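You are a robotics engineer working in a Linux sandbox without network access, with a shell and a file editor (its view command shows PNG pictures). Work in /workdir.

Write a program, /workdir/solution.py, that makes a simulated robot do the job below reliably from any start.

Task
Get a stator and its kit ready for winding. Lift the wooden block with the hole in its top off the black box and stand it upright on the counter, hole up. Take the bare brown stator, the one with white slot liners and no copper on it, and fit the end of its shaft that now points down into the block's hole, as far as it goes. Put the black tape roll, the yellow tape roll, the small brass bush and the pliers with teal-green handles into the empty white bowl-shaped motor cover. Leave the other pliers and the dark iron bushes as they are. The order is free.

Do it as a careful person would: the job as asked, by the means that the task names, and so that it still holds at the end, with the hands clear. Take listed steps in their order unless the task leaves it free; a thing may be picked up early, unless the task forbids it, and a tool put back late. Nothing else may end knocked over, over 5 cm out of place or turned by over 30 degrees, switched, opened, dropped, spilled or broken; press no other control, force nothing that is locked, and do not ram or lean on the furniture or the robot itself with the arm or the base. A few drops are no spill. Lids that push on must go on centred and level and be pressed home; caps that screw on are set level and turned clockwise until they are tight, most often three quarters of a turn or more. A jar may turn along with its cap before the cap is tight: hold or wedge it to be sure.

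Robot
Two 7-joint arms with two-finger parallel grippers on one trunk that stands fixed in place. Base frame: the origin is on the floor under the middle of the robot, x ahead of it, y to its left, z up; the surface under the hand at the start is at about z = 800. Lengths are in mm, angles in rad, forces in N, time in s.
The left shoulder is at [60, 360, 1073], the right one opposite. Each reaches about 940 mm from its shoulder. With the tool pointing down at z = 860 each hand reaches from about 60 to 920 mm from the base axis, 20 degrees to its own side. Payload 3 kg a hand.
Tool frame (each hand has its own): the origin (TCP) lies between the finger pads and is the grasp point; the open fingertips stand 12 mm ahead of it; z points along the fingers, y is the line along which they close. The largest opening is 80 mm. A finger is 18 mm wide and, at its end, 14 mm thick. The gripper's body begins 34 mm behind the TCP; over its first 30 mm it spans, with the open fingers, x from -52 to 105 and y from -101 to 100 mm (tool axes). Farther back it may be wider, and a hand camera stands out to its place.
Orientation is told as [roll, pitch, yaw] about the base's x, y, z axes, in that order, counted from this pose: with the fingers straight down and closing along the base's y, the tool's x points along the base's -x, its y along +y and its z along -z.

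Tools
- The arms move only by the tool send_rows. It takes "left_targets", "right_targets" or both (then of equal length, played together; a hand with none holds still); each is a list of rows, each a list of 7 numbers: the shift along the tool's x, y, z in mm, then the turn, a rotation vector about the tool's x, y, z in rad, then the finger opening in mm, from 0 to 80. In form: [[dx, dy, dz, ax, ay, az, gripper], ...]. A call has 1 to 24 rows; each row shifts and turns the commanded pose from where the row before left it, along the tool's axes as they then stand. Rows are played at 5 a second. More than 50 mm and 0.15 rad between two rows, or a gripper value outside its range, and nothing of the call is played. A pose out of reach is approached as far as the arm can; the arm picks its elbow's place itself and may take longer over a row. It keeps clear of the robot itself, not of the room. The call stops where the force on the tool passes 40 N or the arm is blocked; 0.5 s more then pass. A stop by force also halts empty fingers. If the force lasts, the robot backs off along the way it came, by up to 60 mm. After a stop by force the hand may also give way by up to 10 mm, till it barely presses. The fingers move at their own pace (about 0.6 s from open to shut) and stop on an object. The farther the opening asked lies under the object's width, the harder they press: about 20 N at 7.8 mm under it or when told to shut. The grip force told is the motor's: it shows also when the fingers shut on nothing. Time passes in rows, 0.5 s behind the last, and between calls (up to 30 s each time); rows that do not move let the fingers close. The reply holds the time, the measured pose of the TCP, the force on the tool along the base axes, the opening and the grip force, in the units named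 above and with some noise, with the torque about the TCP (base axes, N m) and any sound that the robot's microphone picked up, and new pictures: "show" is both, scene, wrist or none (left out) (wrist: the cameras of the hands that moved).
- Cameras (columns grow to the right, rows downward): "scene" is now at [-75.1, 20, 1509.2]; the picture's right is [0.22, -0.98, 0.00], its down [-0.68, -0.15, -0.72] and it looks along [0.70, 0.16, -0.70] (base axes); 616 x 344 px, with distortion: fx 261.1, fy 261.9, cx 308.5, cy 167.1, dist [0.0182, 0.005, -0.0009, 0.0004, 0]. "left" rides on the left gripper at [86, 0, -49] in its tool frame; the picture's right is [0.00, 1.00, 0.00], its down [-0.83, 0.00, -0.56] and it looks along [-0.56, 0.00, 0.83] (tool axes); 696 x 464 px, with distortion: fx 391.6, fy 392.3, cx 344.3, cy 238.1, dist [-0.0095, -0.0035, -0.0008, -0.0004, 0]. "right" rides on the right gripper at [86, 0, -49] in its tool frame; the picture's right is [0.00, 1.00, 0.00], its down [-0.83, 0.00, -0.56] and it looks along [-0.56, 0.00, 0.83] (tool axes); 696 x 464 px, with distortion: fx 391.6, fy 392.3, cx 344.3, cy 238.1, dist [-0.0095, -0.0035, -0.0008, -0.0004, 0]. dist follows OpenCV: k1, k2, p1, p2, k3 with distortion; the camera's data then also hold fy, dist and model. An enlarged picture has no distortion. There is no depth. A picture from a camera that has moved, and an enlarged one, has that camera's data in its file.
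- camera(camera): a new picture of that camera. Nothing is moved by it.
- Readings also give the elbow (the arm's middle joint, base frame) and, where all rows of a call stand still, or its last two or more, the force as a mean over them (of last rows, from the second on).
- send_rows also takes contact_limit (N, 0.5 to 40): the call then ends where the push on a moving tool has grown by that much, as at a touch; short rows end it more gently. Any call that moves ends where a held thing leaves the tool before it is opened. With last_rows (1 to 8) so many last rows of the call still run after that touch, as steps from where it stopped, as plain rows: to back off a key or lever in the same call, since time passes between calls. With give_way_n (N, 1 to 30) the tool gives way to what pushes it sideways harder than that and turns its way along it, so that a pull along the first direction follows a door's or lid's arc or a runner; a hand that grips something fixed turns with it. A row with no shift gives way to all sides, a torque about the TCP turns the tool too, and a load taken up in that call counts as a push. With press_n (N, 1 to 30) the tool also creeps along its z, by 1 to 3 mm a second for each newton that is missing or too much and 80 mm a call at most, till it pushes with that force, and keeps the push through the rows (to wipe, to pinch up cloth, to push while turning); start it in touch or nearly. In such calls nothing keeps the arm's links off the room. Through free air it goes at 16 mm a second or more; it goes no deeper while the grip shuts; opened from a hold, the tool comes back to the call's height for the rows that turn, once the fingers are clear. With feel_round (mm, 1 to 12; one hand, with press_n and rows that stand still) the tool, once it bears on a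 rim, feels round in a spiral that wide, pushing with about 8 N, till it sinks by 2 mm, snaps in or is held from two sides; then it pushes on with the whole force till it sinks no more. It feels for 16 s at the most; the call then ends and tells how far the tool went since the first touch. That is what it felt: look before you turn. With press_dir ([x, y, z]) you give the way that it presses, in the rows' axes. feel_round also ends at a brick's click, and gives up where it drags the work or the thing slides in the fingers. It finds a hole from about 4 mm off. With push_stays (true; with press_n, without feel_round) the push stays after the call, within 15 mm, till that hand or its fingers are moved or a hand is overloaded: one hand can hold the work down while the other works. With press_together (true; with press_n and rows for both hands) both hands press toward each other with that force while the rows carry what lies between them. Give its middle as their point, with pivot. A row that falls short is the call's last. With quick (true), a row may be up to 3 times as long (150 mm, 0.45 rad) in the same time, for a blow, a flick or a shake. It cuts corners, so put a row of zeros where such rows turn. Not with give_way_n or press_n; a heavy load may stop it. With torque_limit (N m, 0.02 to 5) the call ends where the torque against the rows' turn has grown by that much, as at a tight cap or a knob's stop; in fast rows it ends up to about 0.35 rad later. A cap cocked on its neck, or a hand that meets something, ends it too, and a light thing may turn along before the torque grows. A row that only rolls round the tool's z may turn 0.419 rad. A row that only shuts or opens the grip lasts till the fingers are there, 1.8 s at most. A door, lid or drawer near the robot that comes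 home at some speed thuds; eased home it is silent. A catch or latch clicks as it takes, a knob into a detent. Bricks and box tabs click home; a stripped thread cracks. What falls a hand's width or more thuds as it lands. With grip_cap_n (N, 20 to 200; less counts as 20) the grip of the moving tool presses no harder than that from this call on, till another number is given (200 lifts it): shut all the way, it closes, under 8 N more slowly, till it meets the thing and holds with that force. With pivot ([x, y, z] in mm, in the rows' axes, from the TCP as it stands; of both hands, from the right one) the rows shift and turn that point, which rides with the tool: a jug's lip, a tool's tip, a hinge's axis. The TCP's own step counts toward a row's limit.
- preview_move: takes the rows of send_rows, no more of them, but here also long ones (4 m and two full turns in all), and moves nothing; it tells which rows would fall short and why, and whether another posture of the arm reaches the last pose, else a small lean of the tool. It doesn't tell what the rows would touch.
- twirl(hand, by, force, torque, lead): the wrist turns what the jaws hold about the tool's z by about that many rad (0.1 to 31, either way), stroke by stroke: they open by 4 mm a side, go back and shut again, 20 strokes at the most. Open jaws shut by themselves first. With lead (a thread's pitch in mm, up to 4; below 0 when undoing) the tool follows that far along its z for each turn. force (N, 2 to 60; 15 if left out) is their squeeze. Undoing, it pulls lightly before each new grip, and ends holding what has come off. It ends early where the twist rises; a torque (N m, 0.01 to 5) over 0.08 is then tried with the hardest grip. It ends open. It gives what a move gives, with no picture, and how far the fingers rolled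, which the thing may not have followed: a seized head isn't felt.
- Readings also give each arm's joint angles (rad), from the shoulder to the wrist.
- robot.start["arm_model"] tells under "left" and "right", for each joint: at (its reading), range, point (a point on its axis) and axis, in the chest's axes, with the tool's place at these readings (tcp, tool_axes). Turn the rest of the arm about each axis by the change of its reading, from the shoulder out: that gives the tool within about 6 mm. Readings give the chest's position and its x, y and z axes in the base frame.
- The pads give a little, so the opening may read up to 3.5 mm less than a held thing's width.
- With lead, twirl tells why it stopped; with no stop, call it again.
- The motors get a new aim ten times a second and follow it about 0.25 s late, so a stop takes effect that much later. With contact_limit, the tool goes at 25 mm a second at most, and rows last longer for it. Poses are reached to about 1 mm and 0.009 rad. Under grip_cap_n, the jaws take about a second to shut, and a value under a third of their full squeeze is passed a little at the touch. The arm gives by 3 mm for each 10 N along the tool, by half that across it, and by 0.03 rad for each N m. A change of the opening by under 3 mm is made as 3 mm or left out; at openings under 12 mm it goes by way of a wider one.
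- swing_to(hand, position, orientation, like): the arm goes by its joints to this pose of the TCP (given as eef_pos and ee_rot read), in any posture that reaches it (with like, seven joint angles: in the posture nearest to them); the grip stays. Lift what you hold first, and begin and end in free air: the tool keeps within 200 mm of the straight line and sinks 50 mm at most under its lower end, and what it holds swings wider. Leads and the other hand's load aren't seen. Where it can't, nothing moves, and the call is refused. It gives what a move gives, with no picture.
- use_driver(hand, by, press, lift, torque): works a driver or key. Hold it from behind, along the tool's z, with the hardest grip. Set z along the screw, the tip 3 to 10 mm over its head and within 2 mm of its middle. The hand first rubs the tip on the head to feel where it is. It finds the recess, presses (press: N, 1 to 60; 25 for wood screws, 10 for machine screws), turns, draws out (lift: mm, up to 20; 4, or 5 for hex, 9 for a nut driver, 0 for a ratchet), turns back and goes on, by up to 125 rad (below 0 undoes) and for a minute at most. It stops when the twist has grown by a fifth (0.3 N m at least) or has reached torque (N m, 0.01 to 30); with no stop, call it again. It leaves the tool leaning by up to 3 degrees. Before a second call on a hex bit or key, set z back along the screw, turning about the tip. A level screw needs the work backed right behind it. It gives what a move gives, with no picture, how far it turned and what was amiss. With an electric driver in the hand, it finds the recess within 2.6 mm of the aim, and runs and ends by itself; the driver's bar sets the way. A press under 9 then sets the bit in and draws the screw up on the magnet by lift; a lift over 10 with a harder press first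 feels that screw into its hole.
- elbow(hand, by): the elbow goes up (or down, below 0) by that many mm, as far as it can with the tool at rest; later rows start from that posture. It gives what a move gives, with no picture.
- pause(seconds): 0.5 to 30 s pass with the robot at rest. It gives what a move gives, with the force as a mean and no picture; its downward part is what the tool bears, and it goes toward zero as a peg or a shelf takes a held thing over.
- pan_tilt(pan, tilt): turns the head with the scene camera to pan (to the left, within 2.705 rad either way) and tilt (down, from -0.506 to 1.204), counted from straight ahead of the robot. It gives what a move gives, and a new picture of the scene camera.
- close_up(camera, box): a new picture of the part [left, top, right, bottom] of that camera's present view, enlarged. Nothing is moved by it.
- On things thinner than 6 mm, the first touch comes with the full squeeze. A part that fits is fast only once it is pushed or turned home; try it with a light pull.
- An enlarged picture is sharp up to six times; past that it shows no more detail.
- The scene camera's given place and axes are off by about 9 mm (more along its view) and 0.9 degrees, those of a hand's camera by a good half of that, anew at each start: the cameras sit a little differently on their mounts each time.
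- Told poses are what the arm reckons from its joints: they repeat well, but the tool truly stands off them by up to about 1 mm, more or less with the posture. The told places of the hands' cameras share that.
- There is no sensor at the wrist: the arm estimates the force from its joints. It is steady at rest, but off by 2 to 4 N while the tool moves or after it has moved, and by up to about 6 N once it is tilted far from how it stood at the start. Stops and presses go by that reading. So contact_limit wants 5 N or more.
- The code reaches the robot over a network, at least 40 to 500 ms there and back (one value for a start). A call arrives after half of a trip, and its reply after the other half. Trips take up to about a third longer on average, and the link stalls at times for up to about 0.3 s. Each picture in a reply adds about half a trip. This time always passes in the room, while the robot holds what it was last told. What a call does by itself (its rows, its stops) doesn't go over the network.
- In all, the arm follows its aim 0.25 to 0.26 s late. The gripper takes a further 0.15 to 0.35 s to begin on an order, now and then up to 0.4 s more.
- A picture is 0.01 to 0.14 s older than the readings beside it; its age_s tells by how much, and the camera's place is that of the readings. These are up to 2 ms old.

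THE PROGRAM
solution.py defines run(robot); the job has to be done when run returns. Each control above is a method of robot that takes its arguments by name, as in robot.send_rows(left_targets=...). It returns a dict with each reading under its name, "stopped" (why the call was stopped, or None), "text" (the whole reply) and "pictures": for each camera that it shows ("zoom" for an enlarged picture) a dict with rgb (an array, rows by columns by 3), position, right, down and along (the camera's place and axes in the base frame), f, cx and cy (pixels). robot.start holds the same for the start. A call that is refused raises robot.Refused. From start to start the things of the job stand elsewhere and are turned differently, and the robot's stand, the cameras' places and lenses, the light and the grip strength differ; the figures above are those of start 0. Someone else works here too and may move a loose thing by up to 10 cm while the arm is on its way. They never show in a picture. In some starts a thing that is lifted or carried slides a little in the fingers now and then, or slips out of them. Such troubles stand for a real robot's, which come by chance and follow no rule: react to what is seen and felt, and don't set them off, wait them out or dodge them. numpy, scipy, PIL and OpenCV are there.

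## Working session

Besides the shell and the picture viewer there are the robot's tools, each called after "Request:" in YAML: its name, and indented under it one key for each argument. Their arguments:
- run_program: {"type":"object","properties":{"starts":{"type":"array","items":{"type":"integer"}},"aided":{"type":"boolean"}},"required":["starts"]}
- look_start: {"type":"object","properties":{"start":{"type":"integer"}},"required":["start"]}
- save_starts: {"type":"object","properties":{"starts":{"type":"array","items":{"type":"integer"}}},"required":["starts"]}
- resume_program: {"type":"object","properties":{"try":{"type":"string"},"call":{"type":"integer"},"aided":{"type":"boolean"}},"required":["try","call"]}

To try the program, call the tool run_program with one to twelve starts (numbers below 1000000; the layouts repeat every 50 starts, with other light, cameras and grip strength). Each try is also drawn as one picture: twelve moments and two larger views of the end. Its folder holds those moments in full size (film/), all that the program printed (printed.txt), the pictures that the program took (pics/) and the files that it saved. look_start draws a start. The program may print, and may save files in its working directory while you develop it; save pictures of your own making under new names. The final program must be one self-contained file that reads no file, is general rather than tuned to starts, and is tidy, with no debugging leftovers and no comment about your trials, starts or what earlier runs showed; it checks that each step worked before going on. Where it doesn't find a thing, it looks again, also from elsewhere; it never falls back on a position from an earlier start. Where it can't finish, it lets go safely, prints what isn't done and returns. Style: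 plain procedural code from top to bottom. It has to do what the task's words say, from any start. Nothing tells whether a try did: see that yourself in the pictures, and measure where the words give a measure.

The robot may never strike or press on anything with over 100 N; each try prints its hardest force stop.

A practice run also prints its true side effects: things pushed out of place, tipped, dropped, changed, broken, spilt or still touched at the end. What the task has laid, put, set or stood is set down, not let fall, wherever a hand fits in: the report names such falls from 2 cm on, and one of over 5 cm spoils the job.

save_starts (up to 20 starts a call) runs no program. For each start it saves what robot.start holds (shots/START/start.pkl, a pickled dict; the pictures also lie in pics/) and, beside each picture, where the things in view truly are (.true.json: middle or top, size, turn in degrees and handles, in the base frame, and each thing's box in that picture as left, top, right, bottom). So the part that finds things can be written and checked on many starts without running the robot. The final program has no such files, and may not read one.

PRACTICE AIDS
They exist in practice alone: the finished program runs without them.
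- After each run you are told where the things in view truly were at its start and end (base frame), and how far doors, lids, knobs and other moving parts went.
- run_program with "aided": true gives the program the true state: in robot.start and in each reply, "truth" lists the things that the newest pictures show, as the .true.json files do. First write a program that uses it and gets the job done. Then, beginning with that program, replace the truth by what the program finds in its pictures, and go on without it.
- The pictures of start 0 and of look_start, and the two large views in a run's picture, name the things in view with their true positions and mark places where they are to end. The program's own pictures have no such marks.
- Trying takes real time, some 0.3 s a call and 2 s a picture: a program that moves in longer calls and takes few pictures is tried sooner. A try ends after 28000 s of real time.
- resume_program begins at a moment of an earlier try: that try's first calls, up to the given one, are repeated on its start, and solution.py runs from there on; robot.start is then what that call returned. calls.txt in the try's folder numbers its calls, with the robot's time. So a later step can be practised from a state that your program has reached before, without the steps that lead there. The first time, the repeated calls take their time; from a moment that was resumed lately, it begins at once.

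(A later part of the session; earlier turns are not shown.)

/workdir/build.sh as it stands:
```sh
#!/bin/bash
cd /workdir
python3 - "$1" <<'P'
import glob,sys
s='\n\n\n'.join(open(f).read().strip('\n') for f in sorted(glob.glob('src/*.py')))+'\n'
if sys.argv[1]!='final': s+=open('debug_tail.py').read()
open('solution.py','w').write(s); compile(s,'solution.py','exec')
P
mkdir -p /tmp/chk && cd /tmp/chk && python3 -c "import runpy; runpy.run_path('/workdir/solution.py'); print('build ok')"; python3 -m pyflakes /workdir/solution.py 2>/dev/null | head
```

Request:
run_program:
  starts: [121,122,123,124,125,126,127,128,129,130]
  aided: true

```text
start 121: the program ran to its end; ended at 363 s after 155 calls; force stops 0; side effects: none; picture: runs/030_start121/film.png
truly, at the start (base frame, mm): wooden stator stand middle [610.0, -230.0, 905.0], turned -90.0 degrees; bare stator middle [392.0, 91.0, 866.0], turned -82.0 degrees; stator stand hole top [610.0, -230.0, 924.0], turned -90.0 degrees; insulating tape roll middle [507.0, 331.0, 809.0], turned -90.0 degrees; spare cover top [640.0, 70.0, 807.0], turned -90.0 degrees; yellow tape roll middle [335.0, 376.0, 809.0], turned -88.0 degrees; brass shaft bush middle [535.0, -85.0, 807.0], turned 124.0 degrees; teal nose pliers middle [450.0, 365.0, 808.0], turned -5.0 degrees; gold fan motor shaft middle [635.0, 302.0, 879.0], turned to 0.0 degrees (shut 0.0, open 360.0); slate fan motor shaft middle [618.0, 505.0, 920.0], turned to 0.0 degrees (shut 0.0, open 360.0); gold fan motor middle [635.0, 302.0, 833.0], turned -70.0 degrees; bottle cap middle [447.0, 647.0, 1093.0], turned -30.0 degrees; wound stator middle [806.0, 151.0, 879.0], turned -80.0 degrees; wound stator middle [802.0, 342.0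, 879.0], turned -80.0 degrees; teal nose pliers handle middle [433.0, 388.0, 816.0], turned to 1.0 degrees (shut 0.0, open 34.0); slate fan motor middle [618.0, 505.0, 833.0], turned -40.0 degrees
truly, at the end (base frame, mm): wooden stator stand middle [452.0, -227.0, 850.0], turned -90.0 degrees; bare stator middle [453.0, -226.0, 931.0], turned -148.0 degrees; stator stand hole top [452.0, -227.0, 869.0], turned -90.0 degrees; insulating tape roll middle [661.0, 85.0, 827.0], turned -126.0 degrees; spare cover top [641.0, 72.0, 807.0], turned -93.0 degrees; yellow tape roll middle [611.0, 63.0, 822.0], turned -51.0 degrees; brass shaft bush middle [614.0, 103.0, 820.0], turned -96.0 degrees; teal nose pliers middle [620.0, 82.0, 851.0], turned -74.0 degrees; bottle cap middle [447.0, 647.0, 1093.0], turned -30.0 degrees; water bottle middle [447.0, 647.0, 949.0], turned -30.0 degrees; slate fan motor shaft middle [618.0, 505.0, 920.0], turned to 0.0 degrees (shut 0.0, open 360.0); red nose pliers handle middle [446.0, 419.0, 805.0], turned to 2.0 degrees (shut 0.0, open 34.0); red nose pliers middle [455.0, 395.0, 805.0], turned -15.0 degrees; pink combination pliers middle [428.0, 506.0, 807.0], turned -19.0 degrees; pink combination pliers handle middle [417.0, 539.0, 807.0], turned to 5.0 degrees (shut 0.0, open 34.0); gold fan motor shaft middle [635.0, 302.0, 879.0], turned to 0.0 degrees (shut 0.0, open 360.0)
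truly, parts that move: gold fan motor shaft turns from 0 (shut) to 360 (open) degrees: 0 at the start, 0 to 0 on the way, 0 at the end; slate fan motor shaft turns from 0 (shut) to 360 (open) degrees: 0 at the start, 0 to 0 on the way, 0 at the end; teal nose pliers handle turns from 0 (shut) to 34 (open) degrees: 1 at the start, 0.5 to 2.3 on the way, 2.3 at the end; red nose pliers handle turns from 0 (shut) to 34 (open) degrees: 2 at the start, 2 to 2 on the way, 2 at the end; brown fan motor shaft turns from 0 (shut) to 360 (open) degrees: 0 at the start, 0 to 0 on the way, 0 at the end; pink combination pliers handle turns from 0 (shut) to 34 (open) degrees: 5 at the start, 5 to 5 on the way, 5 at the end; bearing drawer slides from 0 (shut) to 300 (open) mm: 0 at the start, 0 to 0 on the way, 0 at the end; capacitor drawer slides from 0 (shut) to 300 (open) mm: 0 at the start, 0 to 0 on the way, 0 at the end
All done.

start 122: the program ran to its end; ended at 333 s after 154 calls; force stops 0; side effects: none; picture: runs/030_start122/film.png
truly, at the start (base frame, mm): wooden stator stand middle [660.0, -230.0, 905.0], turned -90.0 degrees; bare stator middle [442.0, 90.0, 866.0], turned -82.0 degrees; stator stand hole top [660.0, -230.0, 924.0], turned -90.0 degrees; insulating tape roll middle [557.0, 331.0, 809.0], turned -90.0 degrees; spare cover top [690.0, 70.0, 807.0], turned -90.0 degrees; yellow tape roll middle [540.0, 210.0, 809.0], turned -90.0 degrees; brass shaft bush middle [506.0, -101.0, 807.0], turned -51.0 degrees; teal nose pliers middle [500.0, 365.0, 808.0], turned -5.0 degrees; gold fan motor shaft middle [685.0, 302.0, 879.0], turned to 0.0 degrees (shut 0.0, open 360.0); slate fan motor shaft middle [668.0, 505.0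, 920.0], turned to 0.0 degrees (shut 0.0, open 360.0); gold fan motor middle [685.0, 302.0, 833.0], turned -70.0 degrees; teal nose pliers handle middle [483.0, 388.0, 816.0], turned to 1.0 degrees (shut 0.0, open 34.0); bottle cap middle [497.0, 647.0, 1093.0], turned -30.0 degrees; red nose pliers middle [505.0, 395.0, 805.0], turned -15.0 degrees; yellow screwdriver middle [485.0, 273.0, 812.0], turned 85.0 degrees; red nose pliers handle middle [496.0, 419.0, 805.0], turned to 2.0 degrees (shut 0.0, open 34.0)
truly, at the end (base frame, mm): wooden stator stand middle [501.0, -228.0, 850.0], turned -90.0 degrees; bare stator middle [501.0, -228.0, 931.0], turned -148.0 degrees; insulating tape roll middle [709.0, 84.0, 827.0], turned -117.0 degrees; spare cover top [689.0, 71.0, 807.0], turned -90.0 degrees; yellow tape roll middle [659.0, 63.0, 823.0], turned -142.0 degrees; brass shaft bush middle [667.0, 104.0, 820.0], turned 77.0 degrees; teal nose pliers middle [676.0, 89.0, 851.0], turned -93.0 degrees; bottle cap middle [497.0, 647.0, 1093.0], turned -30.0 degrees; water bottle middle [497.0, 647.0, 949.0], turned -30.0 degrees; slate fan motor shaft middle [668.0, 505.0, 920.0], turned to 0.0 degrees (shut 0.0, open 360.0); pink combination pliers middle [478.0, 506.0, 807.0], turned -19.0 degrees; red nose pliers middle [505.0, 395.0, 805.0], turned -15.0 degrees; red nose pliers handle middle [496.0, 419.0, 805.0], turned to 2.0 degrees (shut 0.0, open 34.0)
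truly, parts that move: gold fan motor shaft turns from 0 (shut) to 360 (open) degrees: 0 at the start, 0 to 0 on the way, 0 at the end; slate fan motor shaft turns from 0 (shut) to 360 (open) degrees: 0 at the start, 0 to 0 on the way, 0 at the end; teal nose pliers handle turns from 0 (shut) to 34 (open) degrees: 1 at the start, 0.4 to 1.1 on the way, 1.1 at the end; red nose pliers handle turns from 0 (shut) to 34 (open) degrees: 2 at the start, 2 to 2 on the way, 2 at the end; brown fan motor shaft turns from 0 (shut) to 360 (open) degrees: 0 at the start, 0 to 0 on the way, 0 at the end; capacitor drawer slides from 0 (shut) to 300 (open) mm: 0 at the start, 0 to 0 on the way, 0 at the end; bearing drawer slides from 0 (shut) to 300 (open) mm: 0 at the start, 0 to 0 on the way, 0 at the end; tool drawer slides from 0 (shut) to 300 (open) mm: 0 at the start, 0 to 0 on the way, 0 at the end
All done.

start 123: the program ran to its end; ended at 464 s after 197 calls; force stops 0; side effects: none; picture: runs/030_start123/film.png
truly, at the start (base frame, mm): wooden stator stand middle [560.0, -230.0, 905.0], turned -90.0 degrees; bare stator middle [342.0, 91.0, 866.0], turned -82.0 degrees; stator stand hole top [560.0, -230.0, 924.0], turned -90.0 degrees; insulating tape roll middle [457.0, 331.0, 809.0], turned -90.0 degrees; spare cover top [590.0, 70.0, 807.0], turned -90.0 degrees; yellow tape roll middle [465.0, 43.0, 809.0], turned -163.0 degrees; brass shaft bush middle [460.0, 120.0, 807.0], turned -90.0 degrees; teal nose pliers middle [400.0, 365.0, 808.0], turned -5.0 degrees; gold fan motor shaft middle [585.0, 302.0, 879.0], turned to 0.0 degrees (shut 0.0, open 360.0); brown fan motor shaft middle [749.0, -135.0, 895.0], turned to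 0.0 degrees (shut 0.0, open 360.0); black ballast box middle [560.0, -230.0, 827.0], turned -90.0 degrees; gold fan motor middle [585.0, 302.0, 833.0], turned -70.0 degrees; brown fan motor middle [749.0, -135.0, 842.0], turned -90.0 degrees; slate fan motor shaft middle [568.0, 505.0, 920.0], turned to 0.0 degrees (shut 0.0, open 360.0); wound stator middle [756.0, 151.0, 879.0], turned -80.0 degrees; spare motor cover middle [590.0, 70.0, 833.0], turned -90.0 degrees
truly, at the end (base frame, mm): wooden stator stand middle [400.0, -226.0, 850.0], turned -90.0 degrees; bare stator middle [402.0, -225.0, 931.0], turned -179.0 degrees; stator stand hole top [400.0, -226.0, 869.0], turned -90.0 degrees; insulating tape roll middle [563.0, 75.0, 827.0], turned 20.0 degrees; spare cover top [587.0, 70.0, 807.0], turned -90.0 degrees; yellow tape roll middle [616.0, 63.0, 823.0], turned -6.0 degrees; brass shaft bush middle [631.0, 60.0, 834.0], turned 108.0 degrees; teal nose pliers middle [601.0, 55.0, 853.0], turned 86.0 degrees; bottle cap middle [397.0, 647.0, 1093.0], turned -30.0 degrees; slate fan motor shaft middle [568.0, 505.0, 920.0], turned to 0.0 degrees (shut 0.0, open 360.0); water bottle middle [397.0, 647.0, 949.0], turned -30.0 degrees; gold fan motor shaft middle [585.0, 302.0, 879.0], turned to -0.0 degrees (shut 0.0, open 360.0); red nose pliers handle middle [396.0, 419.0, 805.0], turned to 2.0 degrees (shut 0.0, open 34.0); red nose pliers middle [405.0, 395.0, 805.0], turned -15.0 degrees; pink combination pliers middle [378.0, 506.0, 807.0], turned -19.0 degrees; pink combination pliers handle middle [367.0, 539.0, 807.0], turned to 5.0 degrees (shut 0.0, open 34.0)
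truly, parts that move: gold fan motor shaft turns from 0 (shut) to 360 (open) degrees: 0 at the start, 0 to 0 on the way, -0 at the end; brown fan motor shaft turns from 0 (shut) to 360 (open) degrees: 0 at the start, 0 to 0 on the way, 0 at the end; slate fan motor shaft turns from 0 (shut) to 360 (open) degrees: 0 at the start, 0 to 0 on the way, 0 at the end; teal nose pliers handle turns from 0 (shut) to 34 (open) degrees: 1 at the start, -0 to 2 on the way, 2 at the end; red nose pliers handle turns from 0 (shut) to 34 (open) degrees: 2 at the start, 2 to 2 on the way, 2 at the end; bearing drawer slides from 0 (shut) to 300 (open) mm: 0 at the start, 0 to 0 on the way, 0 at the end; capacitor drawer slides from 0 (shut) to 300 (open) mm: 0 at the start, 0 to 0 on the way, 0 at the end; tool drawer slides from 0 (shut) to 300 (open) mm: 0 at the start, 0 to 0 on the way, 0 at the end
All done.

start 124: the program ran to its end; ended at 299 s after 154 calls; force stops 0; side effects: none; picture: runs/030_start124/film.png
truly, at the start (base frame, mm): wooden stator stand middle [610.0, -230.0, 905.0], turned -90.0 degrees; bare stator middle [392.0, 90.0, 866.0], turned -82.0 degrees; stator stand hole top [610.0, -230.0, 924.0], turned -90.0 degrees; insulating tape roll middle [507.0, 331.0, 809.0], turned -90.0 degrees; spare cover top [640.0, 70.0, 807.0], turned -90.0 degrees; yellow tape roll middle [490.0, 210.0, 809.0], turned -90.0 degrees; brass shaft bush middle [531.0, 34.0, 807.0], turned -119.0 degrees; teal nose pliers middle [450.0, 365.0, 808.0], turned -5.0 degrees; brown fan motor shaft middle [799.0, -135.0, 895.0], turned to 0.0 degrees (shut 0.0, open 360.0); slate fan motor shaft middle [618.0, 505.0, 920.0], turned to 0.0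 degrees (shut 0.0, open 360.0); black ballast box middle [610.0, -230.0, 827.0], turned -90.0 degrees; bottle cap middle [447.0, 647.0, 1093.0], turned -30.0 degrees; gold fan motor shaft middle [635.0, 302.0, 879.0], turned to 0.0 degrees (shut 0.0, open 360.0); brown fan motor middle [799.0, -135.0, 842.0], turned -90.0 degrees; gold fan motor middle [635.0, 302.0, 833.0], turned -70.0 degrees; spare motor cover middle [640.0, 70.0, 833.0], turned -90.0 degrees
truly, at the end (base frame, mm): wooden stator stand middle [453.0, -226.0, 850.0], turned -90.0 degrees; bare stator middle [453.0, -225.0, 931.0], turned -148.0 degrees; stator stand hole top [453.0, -226.0, 869.0], turned -90.0 degrees; insulating tape roll middle [663.0, 81.0, 828.0], turned -127.0 degrees; spare cover top [640.0, 67.0, 807.0], turned -92.0 degrees; yellow tape roll middle [616.0, 50.0, 823.0], turned 36.0 degrees; brass shaft bush middle [611.0, 83.0, 823.0], turned -148.0 degrees; teal nose pliers middle [622.0, 77.0, 850.0], turned -72.0 degrees; bottle cap middle [447.0, 647.0, 1093.0], turned -30.0 degrees; water bottle middle [447.0, 647.0, 949.0], turned -30.0 degrees; slate fan motor shaft middle [618.0, 505.0, 920.0], turned to 0.0 degrees (shut 0.0, open 360.0); red nose pliers handle middle [446.0, 419.0, 805.0], turned to 2.0 degrees (shut 0.0, open 34.0); red nose pliers middle [455.0, 395.0, 805.0], turned -15.0 degrees; pink combination pliers middle [428.0, 506.0, 807.0], turned -19.0 degrees; pink combination pliers handle middle [417.0, 539.0, 807.0], turned to 5.0 degrees (shut 0.0, open 34.0); gold fan motor shaft middle [635.0, 302.0, 879.0], turned to -0.0 degrees (shut 0.0, open 360.0)
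truly, parts that move: brown fan motor shaft turns from 0 (shut) to 360 (open) degrees: 0 at the start, 0 to 0 on the way, 0 at the end; slate fan motor shaft turns from 0 (shut) to 360 (open) degrees: 0 at the start, 0 to 0 on the way, 0 at the end; gold fan motor shaft turns from 0 (shut) to 360 (open) degrees: 0 at the start, 0 to 0 on the way, -0 at the end; teal nose pliers handle turns from 0 (shut) to 34 (open) degrees: 1 at the start, 0.1 to 2.4 on the way, 2.4 at the end; red nose pliers handle turns from 0 (shut) to 34 (open) degrees: 2 at the start, 2 to 2 on the way, 2 at the end; pink combination pliers handle turns from 0 (shut) to 34 (open) degrees: 5 at the start, 5 to 5 on the way, 5 at the end; capacitor drawer slides from 0 (shut) to 300 (open) mm: 0 at the start, 0 to 0 on the way, 0 at the end; bearing drawer slides from 0 (shut) to 300 (open) mm: 0 at the start, 0 to 0 on the way, 0 at the end
All done.

start 125: the program ran to its end; ended at 357 s after 184 calls; force stops 0; side effects: none; picture: runs/030_start125/film.png
truly, at the start (base frame, mm): wooden stator stand middle [610.0, -230.0, 905.0], turned -90.0 degrees; bare stator middle [392.0, 90.0, 866.0], turned -82.0 degrees; stator stand hole top [610.0, -230.0, 924.0], turned -90.0 degrees; insulating tape roll middle [507.0, 331.0, 809.0], turned -90.0 degrees; spare cover top [640.0, 70.0, 807.0], turned -90.0 degrees; yellow tape roll middle [511.0, 8.0, 809.0], turned -90.0 degrees; brass shaft bush middle [551.0, -51.0, 807.0], turned -41.0 degrees; teal nose pliers middle [450.0, 365.0, 808.0], turned -5.0 degrees; gold fan motor shaft middle [635.0, 302.0, 879.0], turned to 0.0 degrees (shut 0.0, open 360.0); black ballast box middle [610.0, -230.0, 827.0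], turned -90.0 degrees; gold fan motor middle [635.0, 302.0, 833.0], turned -70.0 degrees; wound stator middle [806.0, 151.0, 879.0], turned -80.0 degrees; slate fan motor shaft middle [618.0, 505.0, 920.0], turned to 0.0 degrees (shut 0.0, open 360.0); spare motor cover middle [640.0, 70.0, 833.0], turned -90.0 degrees; threading wire middle [693.0, 179.0, 805.0], turned -90.0 degrees; brown fan motor shaft middle [799.0, -135.0, 895.0], turned to 0.0 degrees (shut 0.0, open 360.0)
truly, at the end (base frame, mm): wooden stator stand middle [451.0, -226.0, 850.0], turned -90.0 degrees; bare stator middle [452.0, -225.0, 931.0], turned -148.0 degrees; stator stand hole top [451.0, -226.0, 869.0], turned -90.0 degrees; insulating tape roll middle [621.0, 79.0, 827.0], turned 80.0 degrees; spare cover top [642.0, 66.0, 807.0], turned -92.0 degrees; yellow tape roll middle [670.0, 53.0, 823.0], turned -96.0 degrees; brass shaft bush middle [625.0, 34.0, 822.0], turned -12.0 degrees; teal nose pliers middle [641.0, 46.0, 851.0], turned 46.0 degrees; bottle cap middle [447.0, 647.0, 1093.0], turned -30.0 degrees; water bottle middle [447.0, 647.0, 949.0], turned -30.0 degrees; slate fan motor shaft middle [618.0, 505.0, 920.0], turned to 0.0 degrees (shut 0.0, open 360.0); red nose pliers handle middle [446.0, 419.0, 805.0], turned to 2.0 degrees (shut 0.0, open 34.0); red nose pliers middle [455.0, 395.0, 805.0], turned -15.0 degrees; pink combination pliers middle [428.0, 506.0, 807.0], turned -19.0 degrees; pink combination pliers handle middle [417.0, 539.0, 807.0], turned to 5.0 degrees (shut 0.0, open 34.0); gold fan motor shaft middle [635.0, 302.0, 879.0], turned to -0.0 degrees (shut 0.0, open 360.0)
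truly, parts that move: gold fan motor shaft turns from 0 (shut) to 360 (open) degrees: 0 at the start, 0 to 0 on the way, -0 at the end; slate fan motor shaft turns from 0 (shut) to 360 (open) degrees: 0 at the start, 0 to 0 on the way, 0 at the end; brown fan motor shaft turns from 0 (shut) to 360 (open) degrees: 0 at the start, 0 to 0 on the way, 0 at the end; teal nose pliers handle turns from 0 (shut) to 34 (open) degrees: 1 at the start, -0 to 2.1 on the way, 2.1 at the end; red nose pliers handle turns from 0 (shut) to 34 (open) degrees: 2 at the start, 2 to 2 on the way, 2 at the end; pink combination pliers handle turns from 0 (shut) to 34 (open) degrees: 5 at the start, 5 to 5 on the way, 5 at the end; capacitor drawer slides from 0 (shut) to 300 (open) mm: 0 at the start, 0 to 0 on the way, 0 at the end; tool drawer slides from 0 (shut) to 300 (open) mm: 0 at the start, 0 to 0 on the way, 0 at the end
The pliers slipped out of the fingers.
All done.

start 126: the program ran to its end; ended at 332 s after 169 calls; force stops 0; side effects: none; picture: runs/030_start126/film.png
truly, at the start (base frame, mm): wooden stator stand middle [660.0, -230.0, 905.0], turned -90.0 degrees; bare stator middle [442.0, 90.0, 866.0], turned -82.0 degrees; stator stand hole top [660.0, -230.0, 924.0], turned -90.0 degrees; insulating tape roll middle [557.0, 331.0, 809.0], turned -90.0 degrees; spare cover top [690.0, 70.0, 807.0], turned -90.0 degrees; yellow tape roll middle [572.0, 25.0, 809.0], turned 110.0 degrees; brass shaft bush middle [585.0, 156.0, 807.0], turned 179.0 degrees; teal nose pliers middle [500.0, 365.0, 808.0], turned -5.0 degrees; black ballast box middle [660.0, -230.0, 827.0], turned -90.0 degrees; gold fan motor shaft middle [685.0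, 302.0, 879.0], turned to 0.0 degrees (shut 0.0, open 360.0); yellow screwdriver middle [485.0, 273.0, 812.0], turned 85.0 degrees; brown fan motor shaft middle [849.0, -135.0, 895.0], turned to 0.0 degrees (shut 0.0, open 360.0); teal nose pliers handle middle [483.0, 388.0, 816.0], turned to 1.0 degrees (shut 0.0, open 34.0); gold fan motor middle [685.0, 302.0, 833.0], turned -70.0 degrees; red nose pliers middle [505.0, 395.0, 805.0], turned -15.0 degrees; slate fan motor shaft middle [668.0, 505.0, 920.0], turned to 0.0 degrees (shut 0.0, open 360.0)
truly, at the end (base frame, mm): wooden stator stand middle [479.0, -135.0, 850.0], turned 180.0 degrees; bare stator middle [478.0, -136.0, 931.0], turned -149.0 degrees; insulating tape roll middle [711.0, 85.0, 827.0], turned -127.0 degrees; spare cover top [689.0, 72.0, 807.0], turned -91.0 degrees; yellow tape roll middle [660.0, 61.0, 823.0], turned 140.0 degrees; brass shaft bush middle [662.0, 107.0, 821.0], turned -2.0 degrees; teal nose pliers middle [673.0, 84.0, 850.0], turned -85.0 degrees; bottle cap middle [497.0, 647.0, 1093.0], turned -30.0 degrees; water bottle middle [497.0, 647.0, 949.0], turned -30.0 degrees; slate fan motor shaft middle [668.0, 505.0, 920.0], turned to 0.0 degrees (shut 0.0, open 360.0); pink combination pliers middle [478.0, 506.0, 807.0], turned -19.0 degrees; red nose pliers middle [505.0, 395.0, 805.0], turned -15.0 degrees; red nose pliers handle middle [496.0, 419.0, 805.0], turned to 2.0 degrees (shut 0.0, open 34.0)
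truly, parts that move: gold fan motor shaft turns from 0 (shut) to 360 (open) degrees: 0 at the start, 0 to 0 on the way, 0 at the end; brown fan motor shaft turns from 0 (shut) to 360 (open) degrees: 0 at the start, 0 to 0 on the way, 0 at the end; teal nose pliers handle turns from 0 (shut) to 34 (open) degrees: 1 at the start, -0 to 1.1 on the way, 1.1 at the end; slate fan motor shaft turns from 0 (shut) to 360 (open) degrees: 0 at the start, 0 to 0 on the way, 0 at the end; red nose pliers handle turns from 0 (shut) to 34 (open) degrees: 2 at the start, 2 to 2 on the way, 2 at the end; capacitor drawer slides from 0 (shut) to 300 (open) mm: 0 at the start, 0 to 0 on the way, 0 at the end; tool drawer slides from 0 (shut) to 300 (open) mm: 0 at the start, 0 to 0 on the way, 0 at the end; bearing drawer slides from 0 (shut) to 300 (open) mm: 0 at the start, 0 to 0 on the way, 0 at the end
The stator slipped out of the fingers.
All done.

start 127: the program ran to its end; ended at 347 s after 164 calls; force stops 0; side effects: none; picture: runs/030_start127/film.png
truly, at the start (base frame, mm): wooden stator stand middle [610.0, -230.0, 905.0], turned -90.0 degrees; bare stator middle [392.0, 90.0, 866.0], turned -82.0 degrees; stator stand hole top [610.0, -230.0, 924.0], turned -90.0 degrees; insulating tape roll middle [507.0, 331.0, 809.0], turned -90.0 degrees; spare cover top [640.0, 70.0, 807.0], turned -90.0 degrees; yellow tape roll middle [490.0, 210.0, 809.0], turned -90.0 degrees; brass shaft bush middle [516.0, 70.0, 807.0], turned -45.0 degrees; teal nose pliers middle [450.0, 365.0, 808.0], turned -5.0 degrees; brown fan motor shaft middle [799.0, -135.0, 895.0], turned to 0.0 degrees (shut 0.0, open 360.0); bottle cap middle [447.0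, 647.0, 1093.0], turned -30.0 degrees; black ballast box middle [610.0, -230.0, 827.0], turned -90.0 degrees; brown fan motor middle [799.0, -135.0, 842.0], turned -90.0 degrees; gold fan motor shaft middle [635.0, 302.0, 879.0], turned to 0.0 degrees (shut 0.0, open 360.0); slate fan motor shaft middle [618.0, 505.0, 920.0], turned to 0.0 degrees (shut 0.0, open 360.0); spare motor cover middle [640.0, 70.0, 833.0], turned -90.0 degrees; teal nose pliers handle middle [433.0, 388.0, 816.0], turned to 1.0 degrees (shut 0.0, open 34.0)
truly, at the end (base frame, mm): wooden stator stand middle [451.0, -226.0, 850.0], turned -90.0 degrees; bare stator middle [451.0, -226.0, 931.0], turned -149.0 degrees; stator stand hole top [451.0, -226.0, 869.0], turned -90.0 degrees; insulating tape roll middle [617.0, 74.0, 827.0], turned 131.0 degrees; spare cover top [642.0, 73.0, 807.0], turned -85.0 degrees; yellow tape roll middle [672.0, 81.0, 823.0], turned 31.0 degrees; brass shaft bush middle [654.0, 42.0, 820.0], turned -122.0 degrees; teal nose pliers middle [655.0, 57.0, 851.0], turned 86.0 degrees; bottle cap middle [447.0, 647.0, 1093.0], turned -30.0 degrees; water bottle middle [447.0, 647.0, 949.0], turned -30.0 degrees; slate fan motor shaft middle [618.0, 505.0, 920.0], turned to 0.0 degrees (shut 0.0, open 360.0); red nose pliers handle middle [446.0, 419.0, 805.0], turned to 2.0 degrees (shut 0.0, open 34.0); red nose pliers middle [455.0, 395.0, 805.0], turned -15.0 degrees; pink combination pliers middle [428.0, 506.0, 807.0], turned -19.0 degrees; pink combination pliers handle middle [417.0, 539.0, 807.0], turned to 5.0 degrees (shut 0.0, open 34.0); gold fan motor shaft middle [635.0, 302.0, 879.0], turned to 0.0 degrees (shut 0.0, open 360.0)
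truly, parts that move: brown fan motor shaft turns from 0 (shut) to 360 (open) degrees: 0 at the start, 0 to 0 on the way, 0 at the end; gold fan motor shaft turns from 0 (shut) to 360 (open) degrees: 0 at the start, 0 to 0 on the way, 0 at the end; slate fan motor shaft turns from 0 (shut) to 360 (open) degrees: 0 at the start, 0 to 0 on the way, 0 at the end; teal nose pliers handle turns from 0 (shut) to 34 (open) degrees: 1 at the start, 0 to 2.1 on the way, 2.1 at the end; red nose pliers handle turns from 0 (shut) to 34 (open) degrees: 2 at the start, 2 to 2 on the way, 2 at the end; pink combination pliers handle turns from 0 (shut) to 34 (open) degrees: 5 at the start, 5 to 5 on the way, 5 at the end; capacitor drawer slides from 0 (shut) to 300 (open) mm: 0 at the start, 0 to 0 on the way, 0 at the end; bearing drawer slides from 0 (shut) to 300 (open) mm: 0 at the start, 0 to 0 on the way, 0 at the end
All done.

start 128: the program ran to its end; ended at 332 s after 160 calls; force stops 0; side effects: none; picture: runs/030_start128/film.png
truly, at the start (base frame, mm): wooden stator stand middle [560.0, -180.0, 905.0], turned -90.0 degrees; bare stator middle [342.0, 140.0, 866.0], turned -82.0 degrees; stator stand hole top [560.0, -180.0, 924.0], turned -90.0 degrees; insulating tape roll middle [457.0, 381.0, 809.0], turned -90.0 degrees; spare cover top [577.0, 134.0, 807.0], turned -87.0 degrees; yellow tape roll middle [440.0, 260.0, 809.0], turned -90.0 degrees; brass shaft bush middle [463.0, -50.0, 807.0], turned -32.0 degrees; teal nose pliers middle [400.0, 415.0, 808.0], turned -5.0 degrees; gold fan motor shaft middle [585.0, 352.0, 879.0], turned to 0.0 degrees (shut 0.0, open 360.0); slate fan motor shaft middle [568.0, 555.0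, 920.0], turned to 0.0 degrees (shut 0.0, open 360.0); gold fan motor middle [585.0, 352.0, 833.0], turned -70.0 degrees; black ballast box middle [560.0, -180.0, 827.0], turned -90.0 degrees; wound stator middle [756.0, 201.0, 879.0], turned -80.0 degrees; wound stator middle [752.0, 392.0, 879.0], turned -80.0 degrees; brown fan motor shaft middle [749.0, -85.0, 895.0], turned to 0.0 degrees (shut 0.0, open 360.0); threading wire middle [643.0, 229.0, 805.0], turned -90.0 degrees
truly, at the end (base frame, mm): wooden stator stand middle [403.0, -177.0, 850.0], turned -90.0 degrees; bare stator middle [404.0, -178.0, 931.0], turned -161.0 degrees; stator stand hole top [403.0, -177.0, 869.0], turned -90.0 degrees; insulating tape roll middle [597.0, 147.0, 827.0], turned -119.0 degrees; spare cover top [576.0, 135.0, 807.0], turned -91.0 degrees; yellow tape roll middle [554.0, 113.0, 823.0], turned -116.0 degrees; brass shaft bush middle [555.0, 159.0, 823.0], turned -97.0 degrees; teal nose pliers middle [556.0, 141.0, 851.0], turned -65.0 degrees; slate fan motor shaft middle [568.0, 555.0, 920.0], turned to 0.0 degrees (shut 0.0, open 360.0); water bottle middle [397.0, 697.0, 949.0], turned -30.0 degrees; gold fan motor shaft middle [585.0, 352.0, 879.0], turned to 0.0 degrees (shut 0.0, open 360.0); red nose pliers middle [405.0, 445.0, 805.0], turned -15.0 degrees; red nose pliers handle middle [396.0, 469.0, 805.0], turned to 2.0 degrees (shut 0.0, open 34.0); yellow screwdriver middle [385.0, 323.0, 812.0], turned 85.0 degrees
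truly, parts that move: gold fan motor shaft turns from 0 (shut) to 360 (open) degrees: 0 at the start, 0 to 0 on the way, 0 at the end; slate fan motor shaft turns from 0 (shut) to 360 (open) degrees: 0 at the start, 0 to 0 on the way, 0 at the end; brown fan motor shaft turns from 0 (shut) to 360 (open) degrees: 0 at the start, 0 to 0 on the way, 0 at the end; teal nose pliers handle turns from 0 (shut) to 34 (open) degrees: 1 at the start, -0 to 2.6 on the way, 2.6 at the end; red nose pliers handle turns from 0 (shut) to 34 (open) degrees: 2 at the start, 2 to 2 on the way, 2 at the end; capacitor drawer slides from 0 (shut) to 300 (open) mm: 0 at the start, 0 to 0 on the way, 0 at the end; bearing drawer slides from 0 (shut) to 300 (open) mm: 0 at the start, 0 to 0 on the way, 0 at the end; tool drawer slides from 0 (shut) to 300 (open) mm: 0 at the start, 0 to 0 on the way, 0 at the end
All done.

start 129: the program ran to its end; ended at 470 s after 185 calls; force stops 0; side effects: none; picture: runs/030_start129/film.png
truly, at the start (base frame, mm): wooden stator stand middle [660.0, -230.0, 905.0], turned -90.0 degrees; bare stator middle [442.0, 90.0, 866.0], turned -82.0 degrees; stator stand hole top [660.0, -230.0, 924.0], turned -90.0 degrees; insulating tape roll middle [557.0, 331.0, 809.0], turned -90.0 degrees; spare cover top [690.0, 70.0, 807.0], turned -90.0 degrees; yellow tape roll middle [540.0, 210.0, 809.0], turned -90.0 degrees; brass shaft bush middle [566.0, -84.0, 807.0], turned -125.0 degrees; teal nose pliers middle [500.0, 365.0, 808.0], turned -5.0 degrees; gold fan motor shaft middle [685.0, 302.0, 879.0], turned to 0.0 degrees (shut 0.0, open 360.0); black ballast box middle [660.0, -230.0, 827.0], turned -90.0 degrees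; yellow screwdriver middle [485.0, 273.0, 812.0], turned 85.0 degrees; teal nose pliers handle middle [483.0, 388.0, 816.0], turned to 1.0 degrees (shut 0.0, open 34.0); gold fan motor middle [685.0, 302.0, 833.0], turned -70.0 degrees; red nose pliers middle [505.0, 395.0, 805.0], turned -15.0 degrees; slate fan motor shaft middle [668.0, 505.0, 920.0], turned to 0.0 degrees (shut 0.0, open 360.0); red nose pliers handle middle [496.0, 419.0, 805.0], turned to 2.0 degrees (shut 0.0, open 34.0)
truly, at the end (base frame, mm): wooden stator stand middle [500.0, -228.0, 850.0], turned -90.0 degrees; bare stator middle [500.0, -229.0, 931.0], turned -149.0 degrees; insulating tape roll middle [696.0, 47.0, 827.0], turned 149.0 degrees; spare cover top [690.0, 70.0, 807.0], turned -90.0 degrees; yellow tape roll middle [682.0, 100.0, 823.0], turned -48.0 degrees; brass shaft bush middle [721.0, 84.0, 820.0], turned 34.0 degrees; teal nose pliers middle [709.0, 78.0, 851.0], turned 167.0 degrees; bottle cap middle [497.0, 647.0, 1093.0], turned -30.0 degrees; water bottle middle [497.0, 647.0, 949.0], turned -30.0 degrees; slate fan motor shaft middle [668.0, 505.0, 920.0], turned to 0.0 degrees (shut 0.0, open 360.0); pink combination pliers middle [478.0, 506.0, 807.0], turned -19.0 degrees; red nose pliers middle [505.0, 395.0, 805.0], turned -15.0 degrees; red nose pliers handle middle [496.0, 419.0, 805.0], turned to 2.0 degrees (shut 0.0, open 34.0)
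truly, parts that move: gold fan motor shaft turns from 0 (shut) to 360 (open) degrees: 0 at the start, 0 to 0 on the way, 0 at the end; teal nose pliers handle turns from 0 (shut) to 34 (open) degrees: 1 at the start, -0 to 1 on the way, 0.1 at the end; slate fan motor shaft turns from 0 (shut) to 360 (open) degrees: 0 at the start, 0 to 0 on the way, 0 at the end; red nose pliers handle turns from 0 (shut) to 34 (open) degrees: 2 at the start, 2 to 2 on the way, 2 at the end; brown fan motor shaft turns from 0 (shut) to 360 (open) degrees: 0 at the start, 0 to 0 on the way, 0 at the end; capacitor drawer slides from 0 (shut) to 300 (open) mm: 0 at the start, 0 to 0 on the way, 0 at the end; bearing drawer slides from 0 (shut) to 300 (open) mm: 0 at the start, 0 to 0 on the way, 0 at the end; tool drawer slides from 0 (shut) to 300 (open) mm: 0 at the start, 0 to 0 on the way, 0 at the end
The block slipped out of the fingers.
All done.

start 130: the program ran to its end; ended at 366 s after 175 calls; force stops 1, the hardest at 40 N; side effects: none; picture: runs/030_start130/film.png
truly, at the start (base frame, mm): wooden stator stand middle [660.0, -230.0, 905.0], turned -90.0 degrees; bare stator middle [442.0, 90.0, 866.0], turned -82.0 degrees; stator stand hole top [660.0, -230.0, 924.0], turned -90.0 degrees; insulating tape roll middle [557.0, 331.0, 809.0], turned -90.0 degrees; spare cover top [690.0, 70.0, 807.0], turned -90.0 degrees; yellow tape roll middle [540.0, 210.0, 809.0], turned -90.0 degrees; brass shaft bush middle [517.0, -97.0, 807.0], turned 73.0 degrees; teal nose pliers middle [500.0, 365.0, 808.0], turned -5.0 degrees; gold fan motor shaft middle [685.0, 302.0, 879.0], turned to 0.0 degrees (shut 0.0, open 360.0); slate fan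 motor shaft middle [668.0, 505.0, 920.0], turned to 0.0 degrees (shut 0.0, open 360.0); gold fan motor middle [685.0, 302.0, 833.0], turned -70.0 degrees; bottle cap middle [497.0, 647.0, 1093.0], turned -30.0 degrees; teal nose pliers handle middle [483.0, 388.0, 816.0], turned to 1.0 degrees (shut 0.0, open 34.0); black ballast box middle [660.0, -230.0, 827.0], turned -90.0 degrees; wound stator middle [856.0, 151.0, 879.0], turned -80.0 degrees; wound stator middle [852.0, 342.0, 879.0], turned -80.0 degrees
truly, at the end (base frame, mm): wooden stator stand middle [504.0, -224.0, 850.0], turned -90.0 degrees; bare stator middle [506.0, -224.0, 931.0], turned -147.0 degrees; insulating tape roll middle [704.0, 74.0, 826.0], turned -122.0 degrees; spare cover top [685.0, 70.0, 807.0], turned -92.0 degrees; yellow tape roll middle [655.0, 62.0, 823.0], turned 34.0 degrees; brass shaft bush middle [665.0, 103.0, 820.0], turned 47.0 degrees; teal nose pliers middle [665.0, 83.0, 851.0], turned -87.0 degrees; bottle cap middle [497.0, 647.0, 1093.0], turned -30.0 degrees; water bottle middle [497.0, 647.0, 949.0], turned -30.0 degrees; slate fan motor shaft middle [668.0, 505.0, 920.0], turned to 0.0 degrees (shut 0.0, open 360.0); pink combination pliers middle [478.0, 506.0, 807.0], turned -19.0 degrees; red nose pliers middle [505.0, 395.0, 805.0], turned -15.0 degrees; red nose pliers handle middle [496.0, 419.0, 805.0], turned to 2.0 degrees (shut 0.0, open 34.0)
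truly, parts that move: gold fan motor shaft turns from 0 (shut) to 360 (open) degrees: 0 at the start, 0 to 0 on the way, 0 at the end; slate fan motor shaft turns from 0 (shut) to 360 (open) degrees: 0 at the start, 0 to 0 on the way, 0 at the end; teal nose pliers handle turns from 0 (shut) to 34 (open) degrees: 1 at the start, -0 to 2 on the way, 2 at the end; brown fan motor shaft turns from 0 (shut) to 360 (open) degrees: 0 at the start, 0 to 0 on the way, 0 at the end; red nose pliers handle turns from 0 (shut) to 34 (open) degrees: 2 at the start, 2 to 2 on the way, 2 at the end; capacitor drawer slides from 0 (shut) to 300 (open) mm: 0 at the start, 0 to 0 on the way, 0 at the end; bearing drawer slides from 0 (shut) to 300 (open) mm: 0 at the start, 0 to 0 on the way, 0 at the end; tool drawer slides from 0 (shut) to 300 (open) mm: 0 at the start, 0 to 0 on the way, 0 at the end
The block slipped out of the fingers.
All done.
```

```bash
cd /workdir && ./build.sh final && grep -n -i "debug\|truth" solution.py | head; wc -l solution.py; awk 'length>120' solution.py | head; python3 -m pyflakes solution.py 2>&1 | head
```

```text
build ok
1330 solution.py
python3.13: No module named pyflakes
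```

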